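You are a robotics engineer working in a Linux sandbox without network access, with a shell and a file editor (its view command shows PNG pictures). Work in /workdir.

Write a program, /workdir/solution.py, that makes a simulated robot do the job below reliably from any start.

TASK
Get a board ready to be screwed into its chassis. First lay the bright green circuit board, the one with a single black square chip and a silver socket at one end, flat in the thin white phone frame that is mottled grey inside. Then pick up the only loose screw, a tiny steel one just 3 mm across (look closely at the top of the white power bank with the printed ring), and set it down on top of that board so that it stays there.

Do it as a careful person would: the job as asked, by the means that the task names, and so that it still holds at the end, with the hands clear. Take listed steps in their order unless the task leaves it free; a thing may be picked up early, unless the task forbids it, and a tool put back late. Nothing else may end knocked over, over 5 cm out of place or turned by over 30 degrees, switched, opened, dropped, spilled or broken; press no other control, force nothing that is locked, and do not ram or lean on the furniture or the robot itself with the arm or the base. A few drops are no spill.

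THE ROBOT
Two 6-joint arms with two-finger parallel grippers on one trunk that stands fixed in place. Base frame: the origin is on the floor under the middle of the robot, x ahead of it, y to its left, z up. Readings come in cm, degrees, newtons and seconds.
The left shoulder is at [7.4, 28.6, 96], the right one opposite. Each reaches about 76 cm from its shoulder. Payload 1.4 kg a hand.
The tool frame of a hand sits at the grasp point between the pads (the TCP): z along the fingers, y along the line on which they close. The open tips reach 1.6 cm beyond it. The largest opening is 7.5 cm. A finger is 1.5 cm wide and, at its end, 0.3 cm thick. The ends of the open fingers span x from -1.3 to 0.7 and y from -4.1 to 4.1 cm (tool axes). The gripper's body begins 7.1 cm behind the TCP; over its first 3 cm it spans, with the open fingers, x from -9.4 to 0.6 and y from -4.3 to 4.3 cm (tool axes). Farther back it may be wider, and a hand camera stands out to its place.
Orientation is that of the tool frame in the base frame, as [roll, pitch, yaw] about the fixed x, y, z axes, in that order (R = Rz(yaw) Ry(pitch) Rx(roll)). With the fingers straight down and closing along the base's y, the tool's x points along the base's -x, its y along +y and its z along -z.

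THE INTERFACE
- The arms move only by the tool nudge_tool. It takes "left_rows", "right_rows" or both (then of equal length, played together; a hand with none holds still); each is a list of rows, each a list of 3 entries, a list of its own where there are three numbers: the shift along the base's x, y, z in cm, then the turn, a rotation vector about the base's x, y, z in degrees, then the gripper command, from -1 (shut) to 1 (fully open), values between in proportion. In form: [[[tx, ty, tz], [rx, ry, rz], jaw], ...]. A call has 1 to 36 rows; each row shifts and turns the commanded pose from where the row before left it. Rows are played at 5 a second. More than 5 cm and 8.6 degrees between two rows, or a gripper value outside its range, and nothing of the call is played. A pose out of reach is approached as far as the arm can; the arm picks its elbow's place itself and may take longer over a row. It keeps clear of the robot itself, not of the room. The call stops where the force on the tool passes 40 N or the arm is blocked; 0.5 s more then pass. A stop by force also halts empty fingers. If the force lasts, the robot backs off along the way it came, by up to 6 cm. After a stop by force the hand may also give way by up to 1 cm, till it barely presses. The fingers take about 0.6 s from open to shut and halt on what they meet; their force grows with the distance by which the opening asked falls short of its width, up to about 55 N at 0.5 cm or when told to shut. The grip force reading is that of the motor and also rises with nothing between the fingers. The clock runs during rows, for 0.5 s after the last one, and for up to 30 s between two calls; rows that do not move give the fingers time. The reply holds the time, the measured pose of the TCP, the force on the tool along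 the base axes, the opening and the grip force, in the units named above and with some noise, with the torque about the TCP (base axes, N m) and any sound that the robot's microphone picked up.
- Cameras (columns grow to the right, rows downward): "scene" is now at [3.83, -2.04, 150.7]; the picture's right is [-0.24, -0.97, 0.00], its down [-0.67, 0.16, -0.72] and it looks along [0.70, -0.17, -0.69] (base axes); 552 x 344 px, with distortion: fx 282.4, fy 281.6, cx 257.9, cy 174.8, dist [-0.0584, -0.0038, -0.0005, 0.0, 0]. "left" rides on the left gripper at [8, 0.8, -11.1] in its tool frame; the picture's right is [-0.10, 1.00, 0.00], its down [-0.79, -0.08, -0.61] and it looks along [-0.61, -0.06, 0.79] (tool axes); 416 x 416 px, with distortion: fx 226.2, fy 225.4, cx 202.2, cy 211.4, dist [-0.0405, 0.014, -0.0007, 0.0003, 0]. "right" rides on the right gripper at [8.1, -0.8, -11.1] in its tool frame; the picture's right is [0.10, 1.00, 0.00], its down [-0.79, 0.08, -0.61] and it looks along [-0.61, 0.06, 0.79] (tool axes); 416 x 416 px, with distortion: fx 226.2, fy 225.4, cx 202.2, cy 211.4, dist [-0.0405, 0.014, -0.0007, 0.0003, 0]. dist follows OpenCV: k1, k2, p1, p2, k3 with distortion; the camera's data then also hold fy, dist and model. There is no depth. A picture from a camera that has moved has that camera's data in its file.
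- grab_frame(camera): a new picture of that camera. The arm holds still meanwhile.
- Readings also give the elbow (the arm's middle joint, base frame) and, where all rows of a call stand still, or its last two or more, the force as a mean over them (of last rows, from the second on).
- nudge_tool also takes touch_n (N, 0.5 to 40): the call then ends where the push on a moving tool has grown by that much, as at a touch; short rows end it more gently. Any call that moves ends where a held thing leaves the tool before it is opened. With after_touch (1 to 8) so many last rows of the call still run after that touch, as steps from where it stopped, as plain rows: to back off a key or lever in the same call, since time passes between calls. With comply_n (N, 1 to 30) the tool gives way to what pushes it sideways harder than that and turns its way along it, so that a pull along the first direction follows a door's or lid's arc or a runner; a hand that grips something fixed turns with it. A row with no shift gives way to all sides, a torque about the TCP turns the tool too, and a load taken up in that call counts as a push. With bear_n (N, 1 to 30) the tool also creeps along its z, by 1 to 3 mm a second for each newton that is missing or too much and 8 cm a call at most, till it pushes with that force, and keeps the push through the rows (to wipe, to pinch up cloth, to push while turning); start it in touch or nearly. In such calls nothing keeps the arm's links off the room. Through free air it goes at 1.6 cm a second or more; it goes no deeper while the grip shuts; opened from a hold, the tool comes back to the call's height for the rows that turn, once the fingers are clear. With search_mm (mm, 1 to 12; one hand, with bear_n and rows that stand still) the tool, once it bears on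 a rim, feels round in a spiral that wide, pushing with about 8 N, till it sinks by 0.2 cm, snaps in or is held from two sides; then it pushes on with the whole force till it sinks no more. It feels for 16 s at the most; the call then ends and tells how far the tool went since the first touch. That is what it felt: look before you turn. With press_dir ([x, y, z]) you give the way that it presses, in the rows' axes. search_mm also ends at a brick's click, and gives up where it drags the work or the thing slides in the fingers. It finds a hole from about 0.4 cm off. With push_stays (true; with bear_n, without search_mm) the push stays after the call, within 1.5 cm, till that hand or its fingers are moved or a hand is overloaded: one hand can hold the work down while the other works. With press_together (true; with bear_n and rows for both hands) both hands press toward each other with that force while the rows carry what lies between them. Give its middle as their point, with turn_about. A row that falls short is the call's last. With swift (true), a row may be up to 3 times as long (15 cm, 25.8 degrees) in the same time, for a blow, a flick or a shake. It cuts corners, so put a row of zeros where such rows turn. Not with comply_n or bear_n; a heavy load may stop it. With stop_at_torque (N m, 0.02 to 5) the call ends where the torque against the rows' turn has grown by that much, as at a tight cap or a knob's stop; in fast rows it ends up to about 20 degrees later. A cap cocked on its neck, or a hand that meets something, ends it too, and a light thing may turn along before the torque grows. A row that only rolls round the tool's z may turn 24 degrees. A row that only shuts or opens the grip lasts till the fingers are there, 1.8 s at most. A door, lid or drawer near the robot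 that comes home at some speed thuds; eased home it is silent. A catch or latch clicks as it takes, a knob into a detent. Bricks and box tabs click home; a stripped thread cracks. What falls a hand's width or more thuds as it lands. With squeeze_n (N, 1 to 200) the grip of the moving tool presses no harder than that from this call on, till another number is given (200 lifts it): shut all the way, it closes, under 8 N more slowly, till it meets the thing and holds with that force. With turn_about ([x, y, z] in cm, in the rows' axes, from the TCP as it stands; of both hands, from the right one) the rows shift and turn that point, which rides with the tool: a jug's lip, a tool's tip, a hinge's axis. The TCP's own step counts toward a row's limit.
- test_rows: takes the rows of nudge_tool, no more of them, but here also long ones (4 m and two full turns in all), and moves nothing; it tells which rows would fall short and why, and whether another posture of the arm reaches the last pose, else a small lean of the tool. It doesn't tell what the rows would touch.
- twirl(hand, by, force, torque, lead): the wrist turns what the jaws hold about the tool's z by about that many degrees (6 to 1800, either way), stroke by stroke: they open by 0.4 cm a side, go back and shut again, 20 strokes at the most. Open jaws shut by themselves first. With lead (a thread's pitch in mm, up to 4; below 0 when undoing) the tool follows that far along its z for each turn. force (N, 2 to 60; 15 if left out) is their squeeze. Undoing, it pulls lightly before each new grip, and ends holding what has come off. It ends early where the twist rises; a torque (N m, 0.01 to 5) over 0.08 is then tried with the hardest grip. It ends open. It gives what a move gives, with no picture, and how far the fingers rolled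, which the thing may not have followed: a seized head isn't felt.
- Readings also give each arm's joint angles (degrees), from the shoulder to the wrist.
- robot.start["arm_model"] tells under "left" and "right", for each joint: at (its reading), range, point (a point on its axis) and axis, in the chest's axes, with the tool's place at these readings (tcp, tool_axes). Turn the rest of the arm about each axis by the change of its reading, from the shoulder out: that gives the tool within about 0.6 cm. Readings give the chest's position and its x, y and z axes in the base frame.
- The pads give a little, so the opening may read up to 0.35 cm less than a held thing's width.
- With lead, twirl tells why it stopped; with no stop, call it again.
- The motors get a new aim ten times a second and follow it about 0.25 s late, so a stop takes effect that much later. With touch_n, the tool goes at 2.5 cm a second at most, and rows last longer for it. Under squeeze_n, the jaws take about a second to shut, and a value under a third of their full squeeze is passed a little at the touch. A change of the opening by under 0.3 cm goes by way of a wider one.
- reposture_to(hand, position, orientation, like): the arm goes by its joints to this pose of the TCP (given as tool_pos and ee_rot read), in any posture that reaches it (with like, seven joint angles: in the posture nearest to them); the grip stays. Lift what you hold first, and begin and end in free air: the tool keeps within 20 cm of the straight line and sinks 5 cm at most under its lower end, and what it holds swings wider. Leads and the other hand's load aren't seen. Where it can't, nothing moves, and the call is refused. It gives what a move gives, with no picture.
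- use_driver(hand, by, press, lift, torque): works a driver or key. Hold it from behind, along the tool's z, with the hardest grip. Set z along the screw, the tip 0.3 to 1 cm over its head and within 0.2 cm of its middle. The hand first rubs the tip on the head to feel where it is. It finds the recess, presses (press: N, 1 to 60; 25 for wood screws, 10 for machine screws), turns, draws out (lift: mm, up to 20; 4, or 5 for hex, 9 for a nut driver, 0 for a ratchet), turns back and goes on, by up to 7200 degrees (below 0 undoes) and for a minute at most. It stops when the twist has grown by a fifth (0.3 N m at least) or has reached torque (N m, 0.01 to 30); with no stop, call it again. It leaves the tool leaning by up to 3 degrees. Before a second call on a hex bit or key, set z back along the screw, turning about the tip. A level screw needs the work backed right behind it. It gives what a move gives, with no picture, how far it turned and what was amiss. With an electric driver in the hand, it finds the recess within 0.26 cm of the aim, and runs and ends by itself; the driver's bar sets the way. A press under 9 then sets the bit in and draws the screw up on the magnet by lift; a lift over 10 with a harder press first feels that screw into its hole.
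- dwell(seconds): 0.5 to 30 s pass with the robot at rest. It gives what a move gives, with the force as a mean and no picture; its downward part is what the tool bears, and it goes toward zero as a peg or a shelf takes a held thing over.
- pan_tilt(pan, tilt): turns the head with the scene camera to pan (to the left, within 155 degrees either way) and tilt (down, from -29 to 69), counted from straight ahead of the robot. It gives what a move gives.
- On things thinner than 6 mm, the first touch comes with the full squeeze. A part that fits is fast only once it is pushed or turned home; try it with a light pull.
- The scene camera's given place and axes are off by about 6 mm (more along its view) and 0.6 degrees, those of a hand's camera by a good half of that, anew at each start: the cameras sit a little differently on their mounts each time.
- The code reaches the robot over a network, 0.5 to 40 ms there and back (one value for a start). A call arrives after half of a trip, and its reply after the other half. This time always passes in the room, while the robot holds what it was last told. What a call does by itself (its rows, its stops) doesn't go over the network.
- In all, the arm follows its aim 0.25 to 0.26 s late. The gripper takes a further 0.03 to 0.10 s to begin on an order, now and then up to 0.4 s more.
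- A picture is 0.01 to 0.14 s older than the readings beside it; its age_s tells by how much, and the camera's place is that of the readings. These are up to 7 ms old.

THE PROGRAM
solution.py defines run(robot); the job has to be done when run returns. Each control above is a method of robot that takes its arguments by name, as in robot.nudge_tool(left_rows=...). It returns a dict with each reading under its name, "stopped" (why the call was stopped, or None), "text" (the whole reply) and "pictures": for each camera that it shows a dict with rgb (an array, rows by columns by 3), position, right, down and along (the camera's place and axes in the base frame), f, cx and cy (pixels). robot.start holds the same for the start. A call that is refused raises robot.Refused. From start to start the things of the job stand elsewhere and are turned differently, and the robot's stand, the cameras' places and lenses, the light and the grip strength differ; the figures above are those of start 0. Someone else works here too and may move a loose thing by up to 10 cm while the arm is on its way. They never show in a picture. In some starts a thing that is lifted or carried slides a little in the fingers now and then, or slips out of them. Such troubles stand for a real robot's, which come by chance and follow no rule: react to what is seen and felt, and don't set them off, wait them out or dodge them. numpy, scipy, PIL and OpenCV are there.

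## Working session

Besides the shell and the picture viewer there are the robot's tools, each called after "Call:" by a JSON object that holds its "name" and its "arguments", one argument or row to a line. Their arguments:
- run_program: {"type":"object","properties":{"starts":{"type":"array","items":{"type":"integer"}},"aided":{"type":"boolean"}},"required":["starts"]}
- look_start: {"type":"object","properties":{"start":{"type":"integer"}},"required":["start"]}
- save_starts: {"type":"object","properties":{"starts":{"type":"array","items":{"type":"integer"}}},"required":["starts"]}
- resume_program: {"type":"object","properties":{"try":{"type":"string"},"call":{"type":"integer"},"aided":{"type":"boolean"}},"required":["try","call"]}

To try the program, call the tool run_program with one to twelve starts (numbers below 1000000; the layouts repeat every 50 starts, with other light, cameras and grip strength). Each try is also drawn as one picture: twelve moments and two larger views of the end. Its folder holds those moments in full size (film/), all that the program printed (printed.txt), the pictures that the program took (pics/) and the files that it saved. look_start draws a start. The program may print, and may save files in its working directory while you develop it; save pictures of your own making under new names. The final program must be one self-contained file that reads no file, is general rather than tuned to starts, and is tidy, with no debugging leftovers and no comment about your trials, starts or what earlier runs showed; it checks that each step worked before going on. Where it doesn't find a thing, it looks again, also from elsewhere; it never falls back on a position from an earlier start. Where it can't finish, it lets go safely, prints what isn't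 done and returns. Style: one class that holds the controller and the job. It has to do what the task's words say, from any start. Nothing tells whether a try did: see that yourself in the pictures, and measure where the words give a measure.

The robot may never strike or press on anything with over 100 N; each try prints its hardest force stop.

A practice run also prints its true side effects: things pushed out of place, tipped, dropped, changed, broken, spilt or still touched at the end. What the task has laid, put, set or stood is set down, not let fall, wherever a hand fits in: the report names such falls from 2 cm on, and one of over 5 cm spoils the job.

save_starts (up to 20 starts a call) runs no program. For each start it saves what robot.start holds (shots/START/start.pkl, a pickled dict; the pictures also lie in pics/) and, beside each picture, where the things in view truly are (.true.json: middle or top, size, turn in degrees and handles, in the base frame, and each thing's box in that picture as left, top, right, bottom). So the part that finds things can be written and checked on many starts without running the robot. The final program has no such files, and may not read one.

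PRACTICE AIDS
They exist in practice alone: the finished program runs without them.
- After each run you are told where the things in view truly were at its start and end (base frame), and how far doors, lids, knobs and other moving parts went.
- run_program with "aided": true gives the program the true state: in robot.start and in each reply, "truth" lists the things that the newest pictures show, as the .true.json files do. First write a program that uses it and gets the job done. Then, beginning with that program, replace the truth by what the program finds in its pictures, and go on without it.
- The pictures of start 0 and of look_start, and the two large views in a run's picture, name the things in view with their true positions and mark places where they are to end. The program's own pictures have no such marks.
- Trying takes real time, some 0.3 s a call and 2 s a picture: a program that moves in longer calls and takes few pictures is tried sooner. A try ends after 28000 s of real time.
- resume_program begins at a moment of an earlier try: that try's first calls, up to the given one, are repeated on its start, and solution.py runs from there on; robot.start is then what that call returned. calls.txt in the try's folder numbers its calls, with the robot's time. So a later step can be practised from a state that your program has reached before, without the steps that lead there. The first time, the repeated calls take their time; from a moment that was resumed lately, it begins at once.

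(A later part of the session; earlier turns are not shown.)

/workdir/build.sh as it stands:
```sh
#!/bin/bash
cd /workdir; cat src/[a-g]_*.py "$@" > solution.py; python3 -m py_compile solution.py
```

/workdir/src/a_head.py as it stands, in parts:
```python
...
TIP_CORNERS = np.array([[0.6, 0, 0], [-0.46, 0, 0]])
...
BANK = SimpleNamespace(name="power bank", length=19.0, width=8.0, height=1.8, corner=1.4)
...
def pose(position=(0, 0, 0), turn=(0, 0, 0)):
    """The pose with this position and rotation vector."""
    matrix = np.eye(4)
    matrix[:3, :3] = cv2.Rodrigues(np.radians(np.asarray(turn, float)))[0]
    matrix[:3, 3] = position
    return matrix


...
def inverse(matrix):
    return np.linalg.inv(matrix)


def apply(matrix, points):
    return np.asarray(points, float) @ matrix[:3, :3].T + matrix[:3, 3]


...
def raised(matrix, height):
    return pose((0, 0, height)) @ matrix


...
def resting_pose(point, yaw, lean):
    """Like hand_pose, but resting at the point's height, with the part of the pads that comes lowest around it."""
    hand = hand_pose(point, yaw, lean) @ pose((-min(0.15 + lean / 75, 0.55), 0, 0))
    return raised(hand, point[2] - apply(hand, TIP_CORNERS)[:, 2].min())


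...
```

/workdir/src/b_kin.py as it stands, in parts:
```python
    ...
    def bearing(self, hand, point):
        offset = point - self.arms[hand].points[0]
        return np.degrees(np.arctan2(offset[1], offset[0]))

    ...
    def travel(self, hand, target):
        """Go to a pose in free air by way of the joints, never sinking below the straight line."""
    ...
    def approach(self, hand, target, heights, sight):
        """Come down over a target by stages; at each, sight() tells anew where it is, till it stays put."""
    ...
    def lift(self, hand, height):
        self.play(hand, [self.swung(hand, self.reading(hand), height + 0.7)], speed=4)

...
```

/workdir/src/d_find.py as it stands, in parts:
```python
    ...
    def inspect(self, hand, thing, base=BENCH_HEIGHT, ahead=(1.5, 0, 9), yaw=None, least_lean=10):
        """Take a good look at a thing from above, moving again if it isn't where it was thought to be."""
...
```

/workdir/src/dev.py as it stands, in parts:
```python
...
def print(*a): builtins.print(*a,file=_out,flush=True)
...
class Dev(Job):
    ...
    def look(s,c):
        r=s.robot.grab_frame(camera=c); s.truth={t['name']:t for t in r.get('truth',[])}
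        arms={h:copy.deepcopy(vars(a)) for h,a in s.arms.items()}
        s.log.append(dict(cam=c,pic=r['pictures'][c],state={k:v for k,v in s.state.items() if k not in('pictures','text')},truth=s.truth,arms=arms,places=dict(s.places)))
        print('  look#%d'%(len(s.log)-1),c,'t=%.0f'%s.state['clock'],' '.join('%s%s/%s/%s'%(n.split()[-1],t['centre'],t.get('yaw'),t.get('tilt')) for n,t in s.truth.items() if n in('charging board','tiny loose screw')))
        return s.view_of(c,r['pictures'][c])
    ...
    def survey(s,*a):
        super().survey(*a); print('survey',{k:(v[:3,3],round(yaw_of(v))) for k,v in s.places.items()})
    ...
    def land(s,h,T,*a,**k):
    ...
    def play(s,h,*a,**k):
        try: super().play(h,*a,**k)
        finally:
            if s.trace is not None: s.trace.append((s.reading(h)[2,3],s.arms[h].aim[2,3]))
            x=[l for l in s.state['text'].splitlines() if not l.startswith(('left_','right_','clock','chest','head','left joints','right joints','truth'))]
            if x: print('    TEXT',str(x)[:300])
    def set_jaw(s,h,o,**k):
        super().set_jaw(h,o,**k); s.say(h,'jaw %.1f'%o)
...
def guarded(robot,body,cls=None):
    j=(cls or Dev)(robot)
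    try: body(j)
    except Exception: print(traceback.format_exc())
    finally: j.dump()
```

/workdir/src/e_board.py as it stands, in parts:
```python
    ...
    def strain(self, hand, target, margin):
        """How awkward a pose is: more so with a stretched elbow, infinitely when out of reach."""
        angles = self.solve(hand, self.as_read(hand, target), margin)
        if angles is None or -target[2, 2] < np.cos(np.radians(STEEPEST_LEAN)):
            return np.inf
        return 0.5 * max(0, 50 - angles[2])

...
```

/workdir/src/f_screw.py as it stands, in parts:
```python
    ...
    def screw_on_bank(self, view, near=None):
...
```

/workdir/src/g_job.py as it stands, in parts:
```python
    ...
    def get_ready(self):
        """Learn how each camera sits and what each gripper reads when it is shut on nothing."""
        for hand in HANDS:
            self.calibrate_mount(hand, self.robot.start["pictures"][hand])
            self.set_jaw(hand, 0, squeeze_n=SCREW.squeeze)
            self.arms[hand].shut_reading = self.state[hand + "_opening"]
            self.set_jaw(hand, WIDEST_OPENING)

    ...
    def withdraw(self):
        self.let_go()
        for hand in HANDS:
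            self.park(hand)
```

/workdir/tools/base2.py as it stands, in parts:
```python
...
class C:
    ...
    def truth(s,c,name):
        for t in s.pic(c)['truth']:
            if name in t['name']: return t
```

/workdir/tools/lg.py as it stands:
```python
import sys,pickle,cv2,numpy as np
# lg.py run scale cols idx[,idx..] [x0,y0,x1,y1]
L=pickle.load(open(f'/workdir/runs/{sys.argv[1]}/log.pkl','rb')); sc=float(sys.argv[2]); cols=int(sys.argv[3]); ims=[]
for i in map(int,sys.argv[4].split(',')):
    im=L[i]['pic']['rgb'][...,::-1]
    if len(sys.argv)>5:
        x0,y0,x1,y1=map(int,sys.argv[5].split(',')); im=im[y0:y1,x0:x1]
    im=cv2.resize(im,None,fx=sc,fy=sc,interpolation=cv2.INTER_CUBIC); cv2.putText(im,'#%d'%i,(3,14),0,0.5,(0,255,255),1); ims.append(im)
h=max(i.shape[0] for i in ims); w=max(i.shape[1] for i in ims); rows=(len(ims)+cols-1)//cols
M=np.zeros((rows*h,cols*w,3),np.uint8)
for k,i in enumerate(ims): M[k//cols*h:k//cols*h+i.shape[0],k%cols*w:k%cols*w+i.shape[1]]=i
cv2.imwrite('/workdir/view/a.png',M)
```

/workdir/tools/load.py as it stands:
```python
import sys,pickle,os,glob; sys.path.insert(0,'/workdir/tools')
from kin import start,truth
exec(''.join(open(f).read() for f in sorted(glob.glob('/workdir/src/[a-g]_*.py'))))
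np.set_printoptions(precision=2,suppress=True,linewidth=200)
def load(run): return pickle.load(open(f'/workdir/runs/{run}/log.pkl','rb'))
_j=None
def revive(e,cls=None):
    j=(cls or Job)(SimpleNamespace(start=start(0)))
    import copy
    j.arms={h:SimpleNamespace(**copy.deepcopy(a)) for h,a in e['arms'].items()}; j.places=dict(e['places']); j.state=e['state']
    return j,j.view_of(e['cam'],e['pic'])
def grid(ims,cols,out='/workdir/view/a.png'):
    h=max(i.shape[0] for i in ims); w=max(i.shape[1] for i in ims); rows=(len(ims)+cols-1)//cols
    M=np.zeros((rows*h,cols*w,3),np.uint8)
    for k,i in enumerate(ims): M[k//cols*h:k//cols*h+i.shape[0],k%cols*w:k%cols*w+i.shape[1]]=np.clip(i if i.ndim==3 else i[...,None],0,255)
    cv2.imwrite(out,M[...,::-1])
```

```bash
cd /workdir; cut -c1-260 runs/025_start0/out.txt | sed -n 6,30p; grep -A3 -E "jaw 0.9" runs/025_start{1,9,34}/out.txt | cut -d/ -f2- | cut -c1-190; head -5 runs/025_start1/out.txt | cut -c1-190
```

```text
survey {'power bank': (array([53.35,  9.95, 76.  ]), 90), 'frame': (array([ 68.7, -15.3,  76. ]), 48), 'board': (array([ 44.7, -21.8,  76. ]), -178)}
  look#1 left t=27 board[44.2, -21.7, 76.3]/-178.0/0
    spot power bank [53.53  9.25 76.  ] 88.5 err [ 1.06 -0.06  0.   -0.28] q [23.8 49.  59.9 54.5 96.9 22.7]
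  look#2 left t=29 board[44.2, -21.7, 76.3]/-178.0/0 screw[52.9, 11.9, 77.9]/-90.0/0
    spot power bank [52.98  9.39 76.  ] 89.0 err [ 0.63  2.55  0.   -0.66] q [ 23.7  50.8  68.3  28.6 102.   20.9]
    speck [53.01 11.24 77.95] 14.25873 2.9663084
LEAN 6
    jaw 3.0 l true [59.12  9.29 81.29] lag [0.14 0.04 0.54] [-0.2 -0.5 -0. ] F [-1.68, 0.69, 0.56] op 3.01 0.0  33.6
  look#3 left t=36 board[44.2, -21.7, 76.3]/-178.0/0
    spot power bank [53.55  9.47 76.  ] 88.8 err [ 1.16 -0.44  0.   -0.16] q [22.2 62.8 41.2 63.2 90.6  0.5]
    speck [53.39 11.38 77.95] 10.857896036565329 2.5607895851135414
    poised l true [53.87 11.21 78.54] lag [-0.19  0.05 -0.52] [ 0.3  0.5 -0.2] F [6.3, -2.3, -1.3] op 3.01 0.2  45.9
    TEXT ['stops so far: 1, the hardest at 40 N', 'stopped in row 2 (left hand): the force on the tool passed its limit at 40 N (the readings are from after the stop); the commanded pose is now the measured one']
    trace z-floor/aim-floor 1.17/0.80 1.60/0.45 0.95/0.10 0.92/-0.25 0.52/0.52
TROUBLE the left hand stopped: stopped in row 2 (left hand): the force on the tool passed its limit at 40 N (the readings are from after the stop); the commanded pose is now the measured one
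    TEXT ['stops so far: 1, the hardest at 40 N']
    TEXT ['stops so far: 1, the hardest at 40 N']
    jaw 7.5 l true [53.73 11.29 80.05] lag [-0.86  0.37 -1.22] [ 0.9  2.4 -0. ] F [-13.92, 5.42, -3.45] op 7.5 0.0  55.0
    TEXT ['stops so far: 1, the hardest at 40 N']
  look#4 left t=58 board[44.2, -21.7, 76.3]/-178.0/0
Traceback (most recent call last):
  File "solution.py", line 952, in body
    try: pick(j,h,S,lean,j.bearing(h,S),j.screw_on_bank); break
         ~~~~^^^^^^^^^^^^^^^^^^^^^^^^^^^^^^^^^^^^^^^^^^^
  File "solution.py", line 930, in pick
025_start1/out.txt:    jaw 0.9 l true [43.16 21.44 77.99] lag [ 0.2  -0.04  0.47] [-0.  -0.6  0. ] F [-1.15, 0.24, 1.43] op 0.8 0.0  68.0
025_start1/out.txt-  look#7 left t=68 board[37.3, -7.1, 76.3]/-167.0/0
025_start1/out.txt-    jaw 0.0 l true [43.17 21.46 77.98] lag [ 0.21 -0.02  0.46] [-0.  -0.6  0. ] F [-2.47, 0.29, 1.59] op 0.07 5.0  69.4
025_start1/out.txt-    jaw 1.7 l true [43.17 21.39 77.97] lag [ 0.21 -0.09  0.45] [-0.2 -0.6 -0. ] F [-2.62, 0.55, 1.78] op 1.68 0.0  70.5
--
025_start1/out.txt:    jaw 0.9 l true [43.57 21.46 78.15] lag [ 0.33 -0.12  0.46] [-0.2 -0.8 -0.1] F [-2.52, 0.72, 1.79] op 0.85 0.1  118.2
025_start1/out.txt-  look#13 left t=118 board[37.3, -7.1, 76.3]/-167.0/0 screw[43.0, 22.1, 77.9]/-78.0/0
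025_start1/out.txt-    jaw 0.0 l true [43.58 21.5  78.13] lag [ 0.34 -0.08  0.44] [-0.2 -0.8 -0.1] F [-2.94, 0.71, 2.41] op 0.25 8.7  119.6
025_start1/out.txt-    lifted l true [44.31 21.29 79.55] lag [-0.31  0.01 -0.78] [ 0.3  1.4 -0. ] F [-0.2, 0.2, -1.4] op 0.25 8.8  121.1
--
025_start9/out.txt:    jaw 0.9 l true [48.32 21.79 78.17] lag [0.2  0.02 0.51] [-0.1 -0.6 -0. ] F [-0.66, -0.16, 1.52] op 0.78 0.0  55.7
025_start9/out.txt-  look#6 left t=56 board[41.1, -3.6, 76.3]/-122.0/0
025_start9/out.txt-    jaw 0.0 l true [48.31 21.77 78.16] lag [0.19 0.   0.5 ] [-0.1 -0.6 -0. ] F [-0.47, 0.1, 1.41] op 0.08 5.4  57.0
025_start9/out.txt-    jaw 1.7 l true [48.33 21.64 78.16] lag [ 0.21 -0.13  0.5 ] [-0.5 -0.5 -0.1] F [-0.62, -0.16, 2.02] op 1.68 0.1  58.4
--
025_start9/out.txt:    jaw 0.9 l true [48.84 22.13 78.14] lag [0.19 0.15 0.51] [ 0.  -0.5  0.1] F [-2.6, 0.27, 1.42] op 0.94 0.1  126.8
025_start9/out.txt-  look#13 left t=127 board[41.1, -3.6, 76.3]/-122.0/0
025_start9/out.txt-    jaw 0.0 l true [48.84 22.07 78.19] lag [0.19 0.08 0.56] [-0.2 -0.5  0.1] F [-1.05, -0.19, 2.4] op 0.0 52.0  128.2
025_start9/out.txt-    jaw 1.7 l true [48.87 22.06 78.19] lag [0.22 0.07 0.56] [-0.2 -0.6  0.1] F [-0.35, -0.14, 1.91] op 1.69 0.0  129.5
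--
025_start9/out.txt:    jaw 0.9 l true [48.9  22.2  78.13] lag [0.23 0.17 0.5 ] [ 0.2 -0.8  0.1] F [0.29, -0.32, 1.38] op 0.84 0.0  174.1
025_start9/out.txt-  look#18 left t=174 board[41.1, -3.6, 76.3]/-122.0/0
025_start9/out.txt-    jaw 0.0 l true [48.91 22.15 78.14] lag [0.24 0.12 0.51] [ 0.1 -0.8  0.1] F [2.02, -0.46, 1.46] op 0.0 51.9  175.7
025_start9/out.txt-    jaw 1.7 l true [48.81 22.12 78.13] lag [0.14 0.09 0.5 ] [-0.1 -0.5 -0. ] F [-0.81, -0.32, 1.28] op 1.69 0.0  177.0
--
025_start34/out.txt:    jaw 0.9 l true [43.37 22.01 78.02] lag [ 0.27 -0.04  0.46] [-0.2 -0.7 -0. ] F [-0.37, 0.08, 2.12] op 0.94 0.0  51.9
025_start34/out.txt-  look#5 left t=52 board[45.4, -20.0, 76.3]/54.0/0 screw[42.9, 22.1, 77.9]/-90.0/0
025_start34/out.txt-    jaw 0.0 l true [43.39 22.01 78.05] lag [ 0.29 -0.04  0.49] [-0.1 -0.7 -0.1] F [-0.8, 0.27, 2.43] op 0.0 57.5  53.2
025_start34/out.txt-    jaw 1.7 l true [43.42 21.97 78.02] lag [ 0.32 -0.08  0.46] [-0.2 -0.8 -0.1] F [0.74, -0.22, 2.31] op 1.71 0.1  54.6
    jaw 0.0 l true [37.06 14.22 92.37] lag [0.01 0.02 0.  ] [-0. -0. -0.] F [-0.04, -0.06, 0.15] op 0.0 0.1  5.6
    jaw 7.5 l true [37.05 14.21 92.37] lag [0.   0.01 0.  ] [-0.  -0.   0.1] F [0.06, 0.11, -0.11] op 7.5 0.1  7.1
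    jaw 0.0 r true [ 30.42 -13.68  96.03] lag [ 0.01 -0.01  0.  ] [ 0.  0. -0.] F [0.21, 0.0, 0.04] op 0.0 0.1  12.9
    jaw 7.5 r true [ 30.42 -13.68  96.03] lag [ 0.01 -0.01  0.  ] [ 0.  0. -0.] F [0.38, -0.12, -0.04] op 7.5 0.0  14.4
  look#0 scene t=22 board[37.3, -7.1, 76.3]/-167.0/0
```

```bash
cd /workdir; grep -E "look#|wood" runs/025_start1/out.txt | tail -22 | cut -c1-120;  python3 tools/lg.py 025_start1 1.2 4 13,14,15,16,17,18,20,21 0,0,416,300
```

```text
  look#12 left t=116 board[37.3, -7.1, 76.3]/-167.0/0 screw[43.0, 22.1, 77.9]/-78.0/0
  look#13 left t=118 board[37.3, -7.1, 76.3]/-167.0/0 screw[43.0, 22.1, 77.9]/-78.0/0
  look#14 left t=121 board[37.3, -7.1, 76.3]/-167.0/0
  look#15 left t=134 board[37.3, -7.1, 76.3]/-167.0/0
  look#16 left t=135 board[37.3, -7.1, 76.3]/-167.0/0
  look#17 left t=137 board[37.3, -7.1, 76.3]/-167.0/0
wood 10 0 3
  look#18 left t=139 board[37.3, -7.1, 76.3]/-167.0/0
wood 10 2 6
  look#19 left t=140 board[37.3, -7.1, 76.3]/-167.0/0
wood 25 4 4
  look#20 left t=142 board[37.3, -7.1, 76.3]/-167.0/0 screw[40.7, 5.3, 76.1]/-104.0/0
wood 34 5 3
  look#21 left t=143 board[37.3, -7.1, 76.3]/-167.0/0 screw[40.7, 5.3, 76.1]/-104.0/0
wood 10 0 3
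  look#22 right t=157 board[37.3, -7.1, 76.3]/-167.0/0 screw[40.7, 5.3, 76.1]/-104.0/0
wood 10 2 6
  look#23 right t=159 board[37.3, -7.1, 76.3]/-167.0/0 screw[40.7, 5.3, 76.1]/-104.0/0
wood 25 4 4
  look#24 right t=161 board[37.3, -7.1, 76.3]/-167.0/0 screw[40.7, 5.3, 76.1]/-104.0/0
wood 34 5 3
  look#25 right t=162 board[37.3, -7.1, 76.3]/-167.0/0 screw[40.7, 5.3, 76.1]/-104.0/0
```

View /workdir/view/a.png

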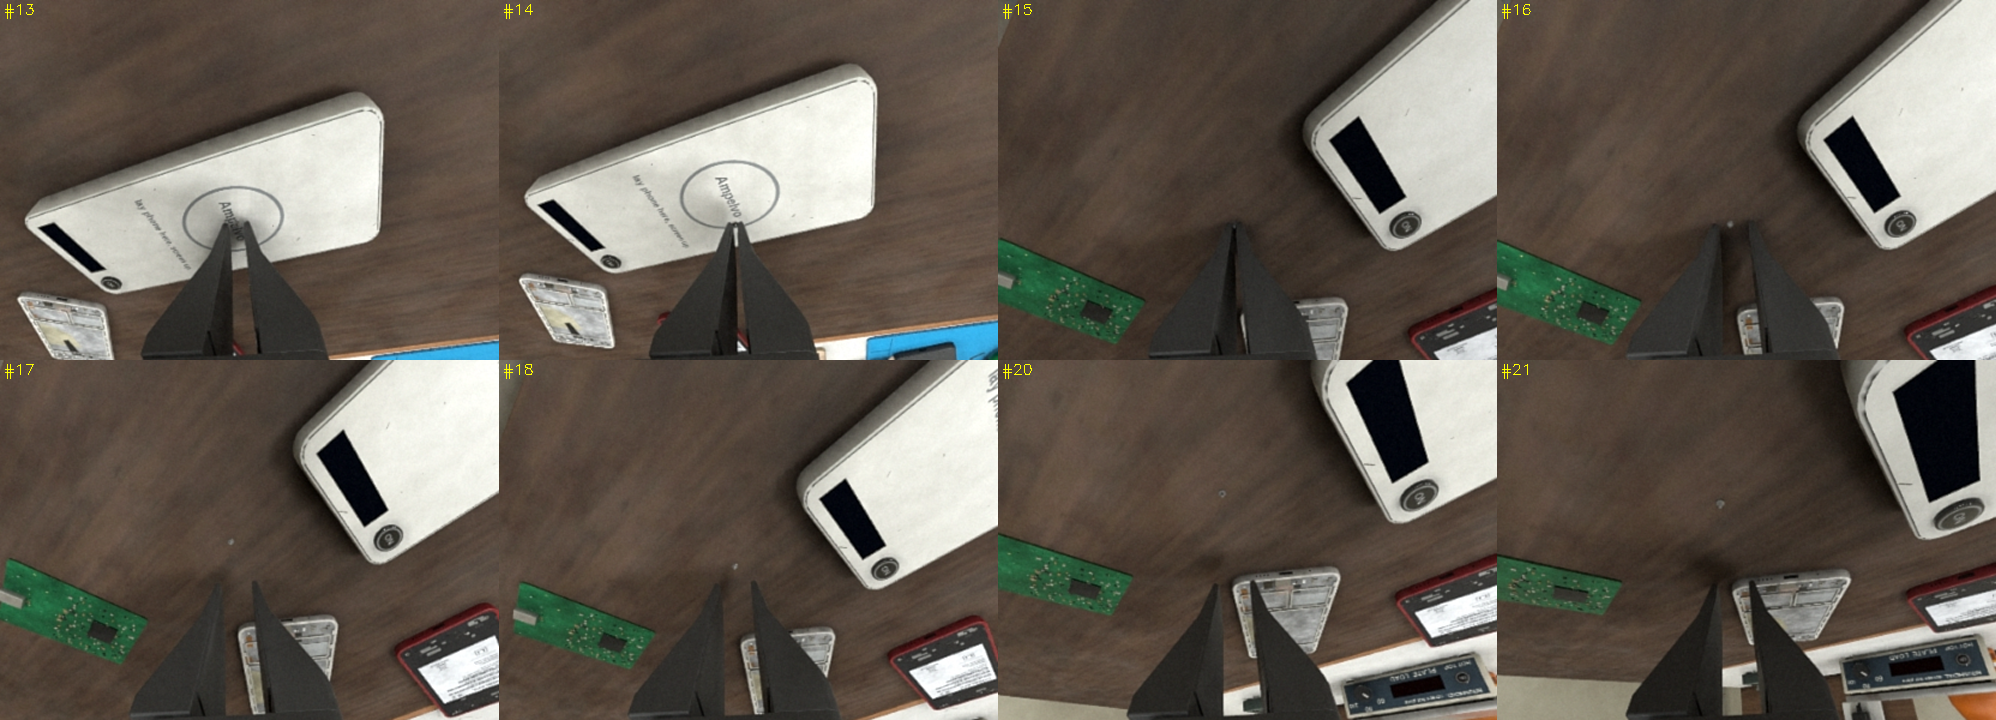

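```bash
cd /workdir; python3 - <<'E'
exec(open('/workdir/tools/load.py').read())
L=load('025_start1'); ims=[]
for k,(x,y) in {13:(198,190),14:(198,190),15:(198,190),16:(195,188),20:(187,111),21:(186,120)}.items():
    im=L[k]['pic']['rgb'][y-20:y+20,x-20:x+20].astype(float); g=1 if k<15 else 2.2
    ims.append(cv2.resize(im*g,None,fx=8,fy=8,interpolation=cv2.INTER_CUBIC))
for r,ks in (('025_start9',(5,6,12,13,17,18)),('025_start34',(4,5,6,7,8,9))):
  L=load(r)
  for k in ks:
    im=L[k]['pic']['rgb'][170:210,178:218].astype(float)
    ims.append(cv2.resize(im,None,fx=8,fy=8,interpolation=cv2.INTER_CUBIC))
grid(ims,6)
E
```

```text
(no output)
```

View /workdir/view/a.png

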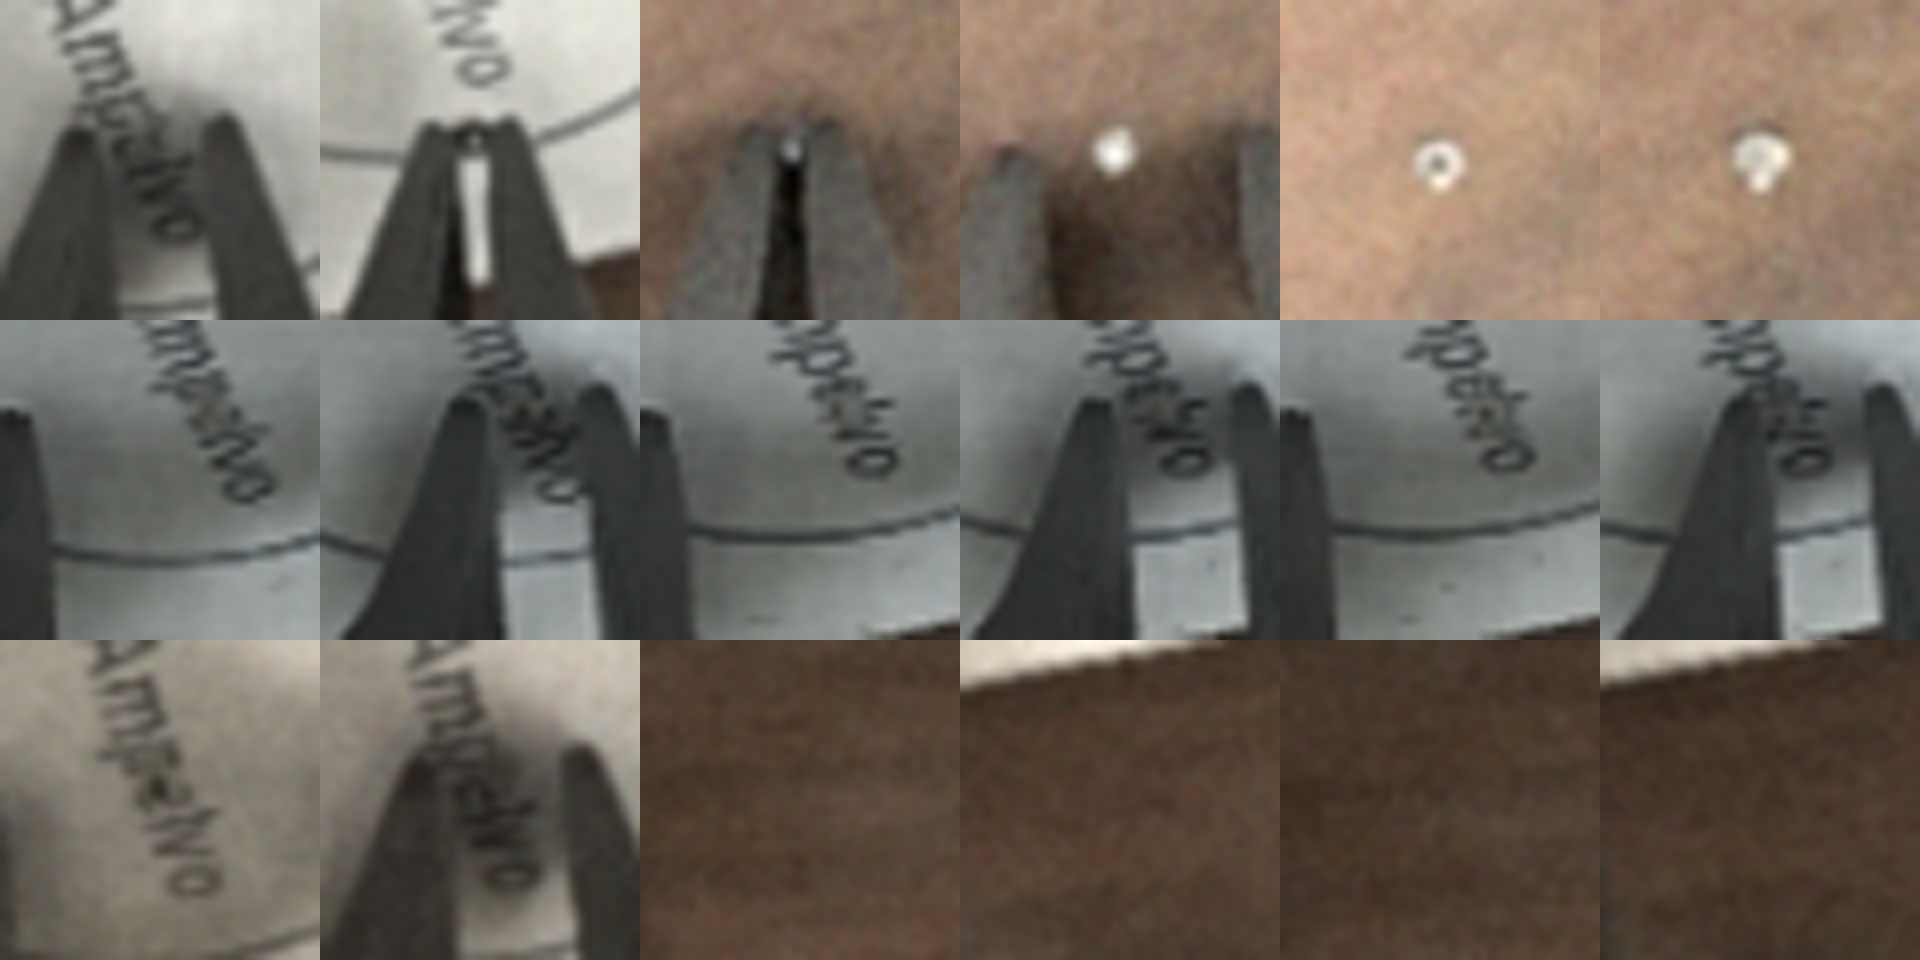

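```bash
cd /workdir; grep -h "jaw 0.0" runs/02[2-5]*/out.txt | awk '$NF<16 {print $(NF-2),$(NF-1)}' | sort | uniq -c
cat > /tmp/t4.py <<'E'
def tr(j):
    t=j.truth.get('tiny loose screw'); return t and (t['centre'],t['tilt'])
def body(j):
    j.get_ready(); j.survey(); h='left'; a=j.arms[h]
    rng=np.random.default_rng(int(j.places['board'][0,3]*100))
    v=j.inspect(h,BANK,ahead=(1.5,0,7),yaw=0,least_lean=18)
    c=j.places['power bank'][:3,3]+[0,0,1.8]
    def find():
        j.travel(h,resting_pose(c+[5,0,3],0,34)); S=j.screw_on_bank(j.look(h)); print('FOUND',S,tr(j)); return S
    j.set_jaw(h,3); S=find()
    def easy(S,lean):
        while j.strain(h,resting_pose(S,j.bearing(h,S),lean),5)>2: lean+=2
        return lean
    for n in range(7):
      try:
        lean=easy(S,[10,20,30,0][n%4]); yaw=j.bearing(h,S); dx=rng.uniform(-.1,.35); loc=None
        def sight(touching=False):
            nonlocal S,loc
            v=j.look(h); S=j.screw_on_bank(v,S)
            if touching:
                low=apply(v.hand,TIP_CORNERS)[:,2].min(); eye=v.camera[:3,3]; m=S+[0,0,.15]
                S2=eye+(m-eye)*(low+.15-eye[2])/(m[2]-eye[2]); loc=np.r_[apply(inverse(v.hand),S2)[:2],low-S[2]]
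                S=np.r_[S2[:2],S[2]]
            return resting_pose(S,yaw,lean)@pose((dx,0,0))
        j.set_jaw(h,3)
        T=j.approach(h,resting_pose(S,yaw,lean),(3,),sight)
        j.land(h,T,(0.4,0.6),0.8,lambda:sight(True))
        j.set_jaw(h,0.9); mode=n%2; R=[]
        j.set_jaw(h,[0,0.02][mode],squeeze_n=8); g=lambda:R.append((j.state['left_opening'],j.state['left_finger_force']))
        g(); j.play(h,[],rest=4); g()
        try:
            j.lift(h,1.5); g(); j.look(h); up=tr(j); k=len(j.log)-1
            P=c+[rng.uniform(-1,1),rng.uniform(-2,5),0]; l2=easy(P,rng.choice([lean,lean+10,lean+20])); l2=min(l2,44)
            T=resting_pose(P,j.bearing(h,P),l2); j.travel(h,raised(T,2)); g()
            j.land(h,T,(1,1),0.8); g()
        except RuntimeError as e: print('SLIP',e); l2=-1; up=None; k=-1
        j.set_jaw(h,1.7); j.lift(h,3)
        print('CYCLE lean %d loc %s mode %d'%(lean,loc,mode),R,'look',k,up,'put lean',l2)
        S=find()
      except RuntimeError as e: print('TROUBLE',e); j.lift(h,3); S=find()
    j.withdraw()
def run(robot): guarded(robot,body)
E
./build.sh src/dev.py /tmp/t4.py
```

```text
     25 0.0 0.0
     18 0.0 0.1
      1 0.0 10.7
      1 0.0 11.2
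      2 0.0 11.7
      4 0.0 33.3
      3 0.0 41.8
      1 0.0 9.1
      1 0.01 0.1
      4 0.06 0.1
```

Call:
{"name": "run_program", "arguments": {
  "starts": [0,1,9,34,14],
  "aided": true
}}

```text
start 0: the program ran to its end; ended at 276 s after 195 calls; force stops 0; side effects: none; picture: runs/026_start0/film.png
truly, at the start (base frame, cm): charging board middle [44.2, -21.7, 76.3], turned -178.0 degrees; white phone frame middle [68.2, -15.0, 76.3], turned 47.0 degrees; wireless power bank middle [52.9, 10.0, 76.9], turned 0.0 degrees; power bank button middle [55.4, 1.9, 77.9], slid to -0.0 (shut 0.0, open 0.2)
truly, at the end (base frame, cm): charging board middle [44.2, -21.7, 76.3], turned -178.0 degrees; white phone frame middle [68.2, -15.0, 76.3], turned 47.0 degrees; tiny loose screw middle [55.2, 14.3, 77.9], turned -165.0 degrees; wireless power bank middle [53.2, 10.4, 76.9], turned 0.0 degrees
truly, parts that move: power bank button slides from 0 (shut) to 2 (open) mm: -0 at the start, -0 to -0 on the way, -0 at the end; hot plate dial turns from -50 (shut) to 50 (open) degrees: -50 at the start, -50 to -50 on the way, -50 at the end; hot plate power button slides from 0 (shut) to 2 (open) mm: -0 at the start, -0 to -0 on the way, -0 at the end

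start 1: the program ran to its end; ended at 297 s after 211 calls; force stops 0; side effects: none; picture: runs/026_start1/film.png
truly, at the start (base frame, cm): charging board middle [37.3, -7.1, 76.3], turned -167.0 degrees; white phone frame middle [53.7, -0.2, 76.3], turned -36.0 degrees; power bank button middle [45.4, 11.9, 77.9], slid to -0.0 (shut 0.0, open 0.2); wireless power bank middle [42.9, 20.0, 76.9], turned 0.0 degrees; red opened phone middle [63.5, 12.0, 76.4], turned -90.0 degrees; gold back cover middle [78.0, 20.5, 76.3], turned -4.0 degrees
truly, at the end (base frame, cm): charging board middle [37.3, -7.1, 76.3], turned -167.0 degrees; white phone frame middle [53.7, -0.2, 76.3], turned -36.0 degrees; tiny loose screw middle [44.3, 22.3, 77.9], turned -78.0 degrees; wireless power bank middle [43.1, 20.4, 76.9], turned 0.0 degrees; power bank button middle [45.6, 12.3, 77.9], slid to -0.0 (shut 0.0, open 0.2)
truly, parts that move: power bank button slides from 0 (shut) to 2 (open) mm: -0 at the start, -0 to -0 on the way, -0 at the end; hot plate dial turns from -50 (shut) to 50 (open) degrees: -50 at the start, -50 to -50 on the way, -50 at the end; hot plate power button slides from 0 (shut) to 2 (open) mm: -0 at the start, -0 to -0 on the way, -0 at the end

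start 9: the program ran to its end; ended at 345 s after 248 calls; force stops 0; side effects: none; picture: runs/026_start9/film.png
truly, at the start (base frame, cm): charging board middle [41.1, -3.6, 76.3], turned -122.0 degrees; white phone frame middle [65.4, 0.0, 76.3], turned -23.0 degrees; wireless power bank middle [47.9, 20.0, 76.9], turned 0.0 degrees; red opened phone middle [68.5, 12.0, 76.4], turned -90.0 degrees
truly, at the end (base frame, cm): charging board middle [41.1, -3.6, 76.3], turned -122.0 degrees; white phone frame middle [65.4, 0.0, 76.3], turned -23.0 degrees; tiny loose screw middle [49.6, 19.2, 77.9], turned -82.0 degrees; wireless power bank middle [48.0, 20.1, 76.9], turned 0.0 degrees; power bank button middle [50.5, 12.0, 77.9], slid to -0.0 (shut 0.0, open 0.2)
truly, parts that move: hot plate dial turns from -50 (shut) to 50 (open) degrees: -50 at the start, -50 to -50 on the way, -50 at the end; power bank button slides from 0 (shut) to 2 (open) mm: -0 at the start, -0 to -0 on the way, -0 at the end; hot plate power button slides from 0 (shut) to 2 (open) mm: -0 at the start, -0 to -0 on the way, -0 at the end

start 34: the program ran to its end; ended at 89 s after 57 calls; force stops 1, the hardest at 40 N; side effects: none; picture: runs/026_start34/film.png
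truly, at the start (base frame, cm): charging board middle [45.4, -20.0, 76.3], turned 54.0 degrees; white phone frame middle [59.3, -0.8, 76.3], turned -165.0 degrees; power bank button middle [45.4, 11.9, 77.9], slid to -0.0 (shut 0.0, open 0.2); wireless power bank middle [42.9, 20.0, 76.9], turned 0.0 degrees; red opened phone middle [63.5, 12.0, 76.4], turned -90.0 degrees
truly, at the end (base frame, cm): charging board middle [45.4, -20.0, 76.3], turned 54.0 degrees; white phone frame middle [59.3, -0.8, 76.3], turned -165.0 degrees; wireless power bank middle [42.9, 20.0, 76.9], turned 0.0 degrees; power bank button middle [45.4, 11.9, 77.9], slid to -0.0 (shut 0.0, open 0.2); red opened phone middle [63.5, 12.0, 76.4], turned -90.0 degrees; gold back cover middle [78.0, 20.5, 76.3], turned -4.0 degrees; hot plate power button middle [79.3, 9.8, 79.1], slid to -0.0 (shut 0.0, open 0.2); hot plate dial middle [78.5, -2.8, 78.8], turned to -50.0 degrees (shut -50.0, open 50.0); dark grey phone middle [82.0, 38.4, 76.9], turned 13.0 degrees; beige rag middle [84.9, 32.3, 77.0], its own corners [[76.3, 35.9, 76.3], [79.9, 24.7, 76.2], [92.4, 29.5, 76.6], [90.2, 39.7, 76.8]], 73% lying open; yellow tester screwdriver middle [75.8, 52.1, 76.9], turned 40.0 degrees; screen hot plate middle [85.0, 3.0, 79.6], turned -90.0 degrees; green precision screwdriver middle [82.5, 47.1, 77.0], turned -6.0 degrees
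truly, parts that move: power bank button slides from 0 (shut) to 2 (open) mm: -0 at the start, -0 to -0 on the way, -0 at the end; hot plate power button slides from 0 (shut) to 2 (open) mm: -0 at the start, -0 to -0 on the way, -0 at the end; hot plate dial turns from -50 (shut) to 50 (open) degrees: -50 at the start, -50 to -50 on the way, -50 at the end

start 14: the program ran to its end; ended at 113 s after 75 calls; force stops 0; side effects: none; picture: runs/026_start14/film.png
truly, at the start (base frame, cm): charging board middle [35.0, -4.8, 76.3], turned -161.0 degrees; white phone frame middle [48.0, -2.0, 76.3], turned -90.0 degrees; wireless power bank middle [42.9, 15.0, 76.9], turned 0.0 degrees; power bank button middle [45.4, 6.9, 77.9], slid to -0.0 (shut 0.0, open 0.2); red opened phone middle [63.5, 7.0, 76.4], turned -90.0 degrees; hot plate dial middle [78.5, -7.8, 78.8], turned to -50.0 degrees (shut -50.0, open 50.0)
truly, at the end (base frame, cm): charging board middle [35.0, -4.8, 76.3], turned -161.0 degrees; white phone frame middle [48.3, -1.9, 76.3], turned -90.0 degrees; tiny loose screw middle [45.0, 13.4, 77.9], turned -92.0 degrees; wireless power bank middle [42.9, 15.0, 76.9], turned 0.0 degrees; power bank button middle [45.4, 6.9, 77.9], slid to -0.0 (shut 0.0, open 0.2); red opened phone middle [63.5, 7.0, 76.4], turned -90.0 degrees; gold back cover middle [78.0, 15.5, 76.3], turned -4.0 degrees; hot plate power button middle [79.3, 4.8, 79.1], slid to -0.0 (shut 0.0, open 0.2); hot plate dial middle [78.5, -7.8, 78.8], turned to -50.0 degrees (shut -50.0, open 50.0); dark grey phone middle [82.0, 33.4, 76.9], turned 13.0 degrees; beige rag middle [84.9, 27.3, 77.0], its own corners [[76.3, 30.9, 76.3], [79.9, 19.7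, 76.2], [92.4, 24.5, 76.6], [90.2, 34.7, 76.8]], 73% lying open; yellow tester screwdriver middle [75.8, 47.1, 76.9], turned 40.0 degrees; screen hot plate middle [85.0, -2.0, 79.6], turned -90.0 degrees; green precision screwdriver middle [82.5, 42.1, 77.0], turned -6.0 degrees
truly, parts that move: power bank button slides from 0 (shut) to 2 (open) mm: -0 at the start, -0 to -0 on the way, -0 at the end; hot plate dial turns from -50 (shut) to 50 (open) degrees: -50 at the start, -50 to -50 on the way, -50 at the end; hot plate power button slides from 0 (shut) to 2 (open) mm: -0 at the start, -0 to -0 on the way, -0 at the end; charger lid turns from 0 (shut) to 105 (open) degrees: -0 at the start, -0 to -0 on the way, -0 at the end
```

```bash
cd /workdir; for s in 0 1 9 34 14; do echo == $s; grep -E "CYCLE|FOUND|TROUBLE|SLIP|^RuntimeError" runs/026_start$s/out.txt | cut -c1-220; done
```

```text
== 0
FOUND [53.03 11.3  77.8 ] ([52.9, 11.9, 77.9], 0)
CYCLE lean 10 loc [ 0.46 -0.17  0.33] mode 0 [(0.25, 9.8), (0.25, 10.2), (0.25, 10.0), (0.25, 9.2), (0.25, 9.9)] look 5 None put lean 20
FOUND [53.7   8.74 77.8 ] ([53.5, 9.2, 77.9], 0)
CYCLE lean 20 loc [0.46 0.07 0.11] mode 1 [(0.19, 28.6), (0.19, 28.9), (0.19, 29.6), (0.19, 28.9), (0.19, 29.3)] look 9 None put lean 30
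FOUND [54.83 11.75 77.8 ] ([54.6, 12.4, 77.9], 0)
CYCLE lean 30 loc [0.4  0.03 0.13] mode 0 [(0.25, 10.9), (0.25, 11.2), (0.25, 10.6), (0.25, 11.0), (0.25, 11.2)] look 13 None put lean 30
FOUND [54.06  7.82 77.8 ] ([53.8, 8.3, 77.9], 0)
CYCLE lean 14 loc [ 0.37 -0.15  0.18] mode 1 [(0.0, 19.0), (0.0, 19.3), (0.0, 18.7), (0.0, 18.8), (0.0, 19.1)] look 17 None put lean 14
FOUND [54.55  8.5  77.8 ] ([54.4, 9.1, 77.9], 0)
CYCLE lean 14 loc [0.66 0.03 0.2 ] mode 0 [(0.25, 12.5), (0.25, 12.2), (0.25, 12.1), (0.25, 12.5), (0.25, 11.8)] look 21 None put lean 24
FOUND [53.56  8.96 77.8 ] ([53.3, 9.3, 77.9], 0)
CYCLE lean 20 loc [ 0.43 -0.28  0.11] mode 1 [(0.0, 41.5), (0.0, 41.2), (0.0, 41.5), (0.0, 41.4), (0.0, 41.4)] look 25 None put lean 40
FOUND [55.35 13.53 77.8 ] ([55.2, 14.3, 77.9], 0)
TROUBLE the screw isn't to be seen
FOUND [55.36 13.48 77.8 ] ([55.2, 14.3, 77.9], 0)
== 1
FOUND [42.92 21.19 77.8 ] ([42.9, 21.9, 77.9], 0)
CYCLE lean 10 loc [ 0.29 -0.12  0.28] mode 0 [(0.0, 45.8), (0.0, 45.3), (0.0, 45.9), (0.0, 45.4), (0.0, 45.3)] look 5 None put lean 30
FOUND [44.07 23.91 77.8 ] ([44.0, 24.5, 77.9], 0)
CYCLE lean 20 loc [0.43 0.01 0.07] mode 1 [(0.25, 11.5), (0.25, 11.3), (0.25, 11.2), (0.25, 11.9), (0.25, 11.3)] look 9 None put lean 30
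FOUND [44.66 23.04 77.8 ] ([44.6, 23.7, 77.9], 0)
SLIP the left hand stopped: stopped in row 5 (left hand): the held thing left the tool; the commanded pose is now the measured one
CYCLE lean 30 loc [0.41 0.01 0.1 ] mode 0 [(0.28, 6.9), (0.28, 7.2), (0.28, 6.8), (0.25, 6.4)] look -1 None put lean -1
FOUND [44.93 22.78 77.8 ] ([44.9, 23.4, 77.9], 0)
CYCLE lean 0 loc [ 0.07 -0.13  0.43] mode 1 [(0.25, 9.9), (0.25, 10.0), (0.25, 10.0), (0.25, 9.5), (0.25, 9.7)] look 19 None put lean 10
FOUND [43.6  19.47 77.8 ] ([43.6, 20.1, 77.9], 0)
CYCLE lean 10 loc [0.63 0.   0.22] mode 0 [(0.25, 9.3), (0.25, 9.1), (0.28, 5.9), (0.28, 6.3), (0.28, 6.1)] look 23 ([44.2, 20.0, 79.3], 2) put lean 30
FOUND [45.56 19.1  77.8 ] ([45.5, 19.7, 77.9], 0)
CYCLE lean 20 loc [ 0.47 -0.12  0.13] mode 1 [(0.25, 10.5), (0.25, 11.0), (0.25, 10.5), (0.25, 10.7), (0.25, 9.9)] look 27 None put lean 30
FOUND [43.39 20.21 77.8 ] ([43.4, 20.8, 77.9], 0)
CYCLE lean 30 loc [ 0.37 -0.13  0.11] mode 0 [(0.07, 8.1), (0.07, 8.6), (0.07, 8.2), (0.07, 7.9), (0.07, 7.6)] look 31 None put lean 44
FOUND [44.35 21.59 77.8 ] ([44.3, 22.3, 77.9], 0)
== 9
FOUND [48.08 21.66 77.8 ] ([47.9, 21.9, 77.9], 0)
CYCLE lean 10 loc [ 0.16 -0.03  0.19] mode 0 [(0.08, 5.9), (0.08, 6.7), (0.08, 6.3), (0.08, 6.4), (0.08, 6.0)] look 6 None put lean 30
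FOUND [49.92 20.34 77.8 ] ([49.7, 20.8, 77.9], 0)
CYCLE lean 20 loc [0.73 0.06 0.24] mode 1 [(0.0, 0.0), (0.0, 0.0), (0.0, 0.1), (0.0, 0.0), (0.0, 0.1)] look 10 None put lean 30
FOUND [49.64 20.61 77.8 ] ([49.4, 21.0, 77.9], 0)
CYCLE lean 30 loc [ 0.36 -0.09  0.22] mode 0 [(0.01, 22.7), (0.01, 23.4), (0.01, 22.7), (0.01, 23.2), (0.01, 22.8)] look 15 None put lean 44
FOUND [48.61 20.79 77.8 ] ([48.4, 21.2, 77.9], 0)
CYCLE lean 0 loc [-0.    0.1   0.38] mode 1 [(0.0, 51.3), (0.0, 51.4), (0.0, 51.7), (0.0, 51.2), (0.0, 52.2)] look 20 None put lean 10
FOUND [49.17 21.7  77.8 ] ([49.0, 22.1, 77.9], 0)
CYCLE lean 10 loc [0.38 0.02 0.36] mode 0 [(0.08, 4.9), (0.08, 4.8), (0.08, 5.0), (0.08, 4.6), (0.08, 4.5)] look 25 None put lean 10
FOUND [47.91 24.24 77.8 ] ([47.8, 24.7, 77.9], 0)
CYCLE lean 20 loc [ 0.42 -0.01  0.13] mode 1 [(0.24, 11.9), (0.24, 11.5), (0.24, 11.0), (0.24, 11.1), (0.24, 11.3)] look 30 None put lean 20
FOUND [49.85 22.6  77.8 ] ([49.6, 23.0, 77.9], 0)
CYCLE lean 30 loc [ 0.31 -0.02  0.17] mode 0 [(0.22, 11.0), (0.22, 11.1), (0.22, 11.0), (0.22, 11.3), (0.22, 11.4)] look 35 None put lean 44
FOUND [49.9  18.93 77.8 ] ([49.6, 19.2, 77.9], 0)
== 34
FOUND [43.21 22.28 77.8 ] ([42.9, 21.9, 77.9], 0)
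TROUBLE the left hand stopped: stopped in row 1 (left hand): the force on the tool passed its limit at 40 N (the readings are from after the stop); the commanded pose is now the measured one
FOUND [43.75 22.19 77.8 ] ([43.4, 22.0, 77.9], 0)
CYCLE lean 20 loc [ 0.43 -0.08  0.1 ] mode 1 [(0.0, 0.1), (0.0, 0.0), (0.0, 0.1), (0.0, 0.1), (0.0, 0.0)] look 8 None put lean 30
TROUBLE the screw isn't to be seen
    j.travel(h,resting_pose(c+[5,0,3],0,34)); S=j.screw_on_bank(j.look(h)); print('FOUND',S,tr(j)); return S
RuntimeError: the screw isn't to be seen
    except RuntimeError as e: print('TROUBLE',e); j.lift(h,3); S=find()
    j.travel(h,resting_pose(c+[5,0,3],0,34)); S=j.screw_on_bank(j.look(h)); print('FOUND',S,tr(j)); return S
RuntimeError: the screw isn't to be seen
== 14
FOUND [42.9  16.07 77.8 ] ([42.9, 16.9, 77.9], 0)
CYCLE lean 10 loc [0.29 0.16 0.19] mode 0 [(0.27, 8.2), (0.27, 8.4), (0.27, 8.1), (0.27, 8.1), (0.27, 7.7)] look 5 None put lean 10
FOUND [44.23 16.19 77.8 ] ([44.2, 17.2, 77.9], 0)
CYCLE lean 20 loc [ 0.42 -0.02  0.12] mode 1 [(0.25, 10.4), (0.25, 10.8), (0.25, 10.4), (0.25, 10.4), (0.25, 10.9)] look 9 None put lean 40
FOUND [45.1  12.49 77.8 ] ([45.0, 13.4, 77.9], 0)
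TROUBLE the screw isn't to be seen
RuntimeError: the screw isn't to be seen
    except RuntimeError as e: print('TROUBLE',e); j.lift(h,3); S=find()
    j.travel(h,resting_pose(c+[5,0,3],0,34)); S=j.screw_on_bank(j.look(h)); print('FOUND',S,tr(j)); return S
RuntimeError: the left hand's camera doesn't find the power bank
```

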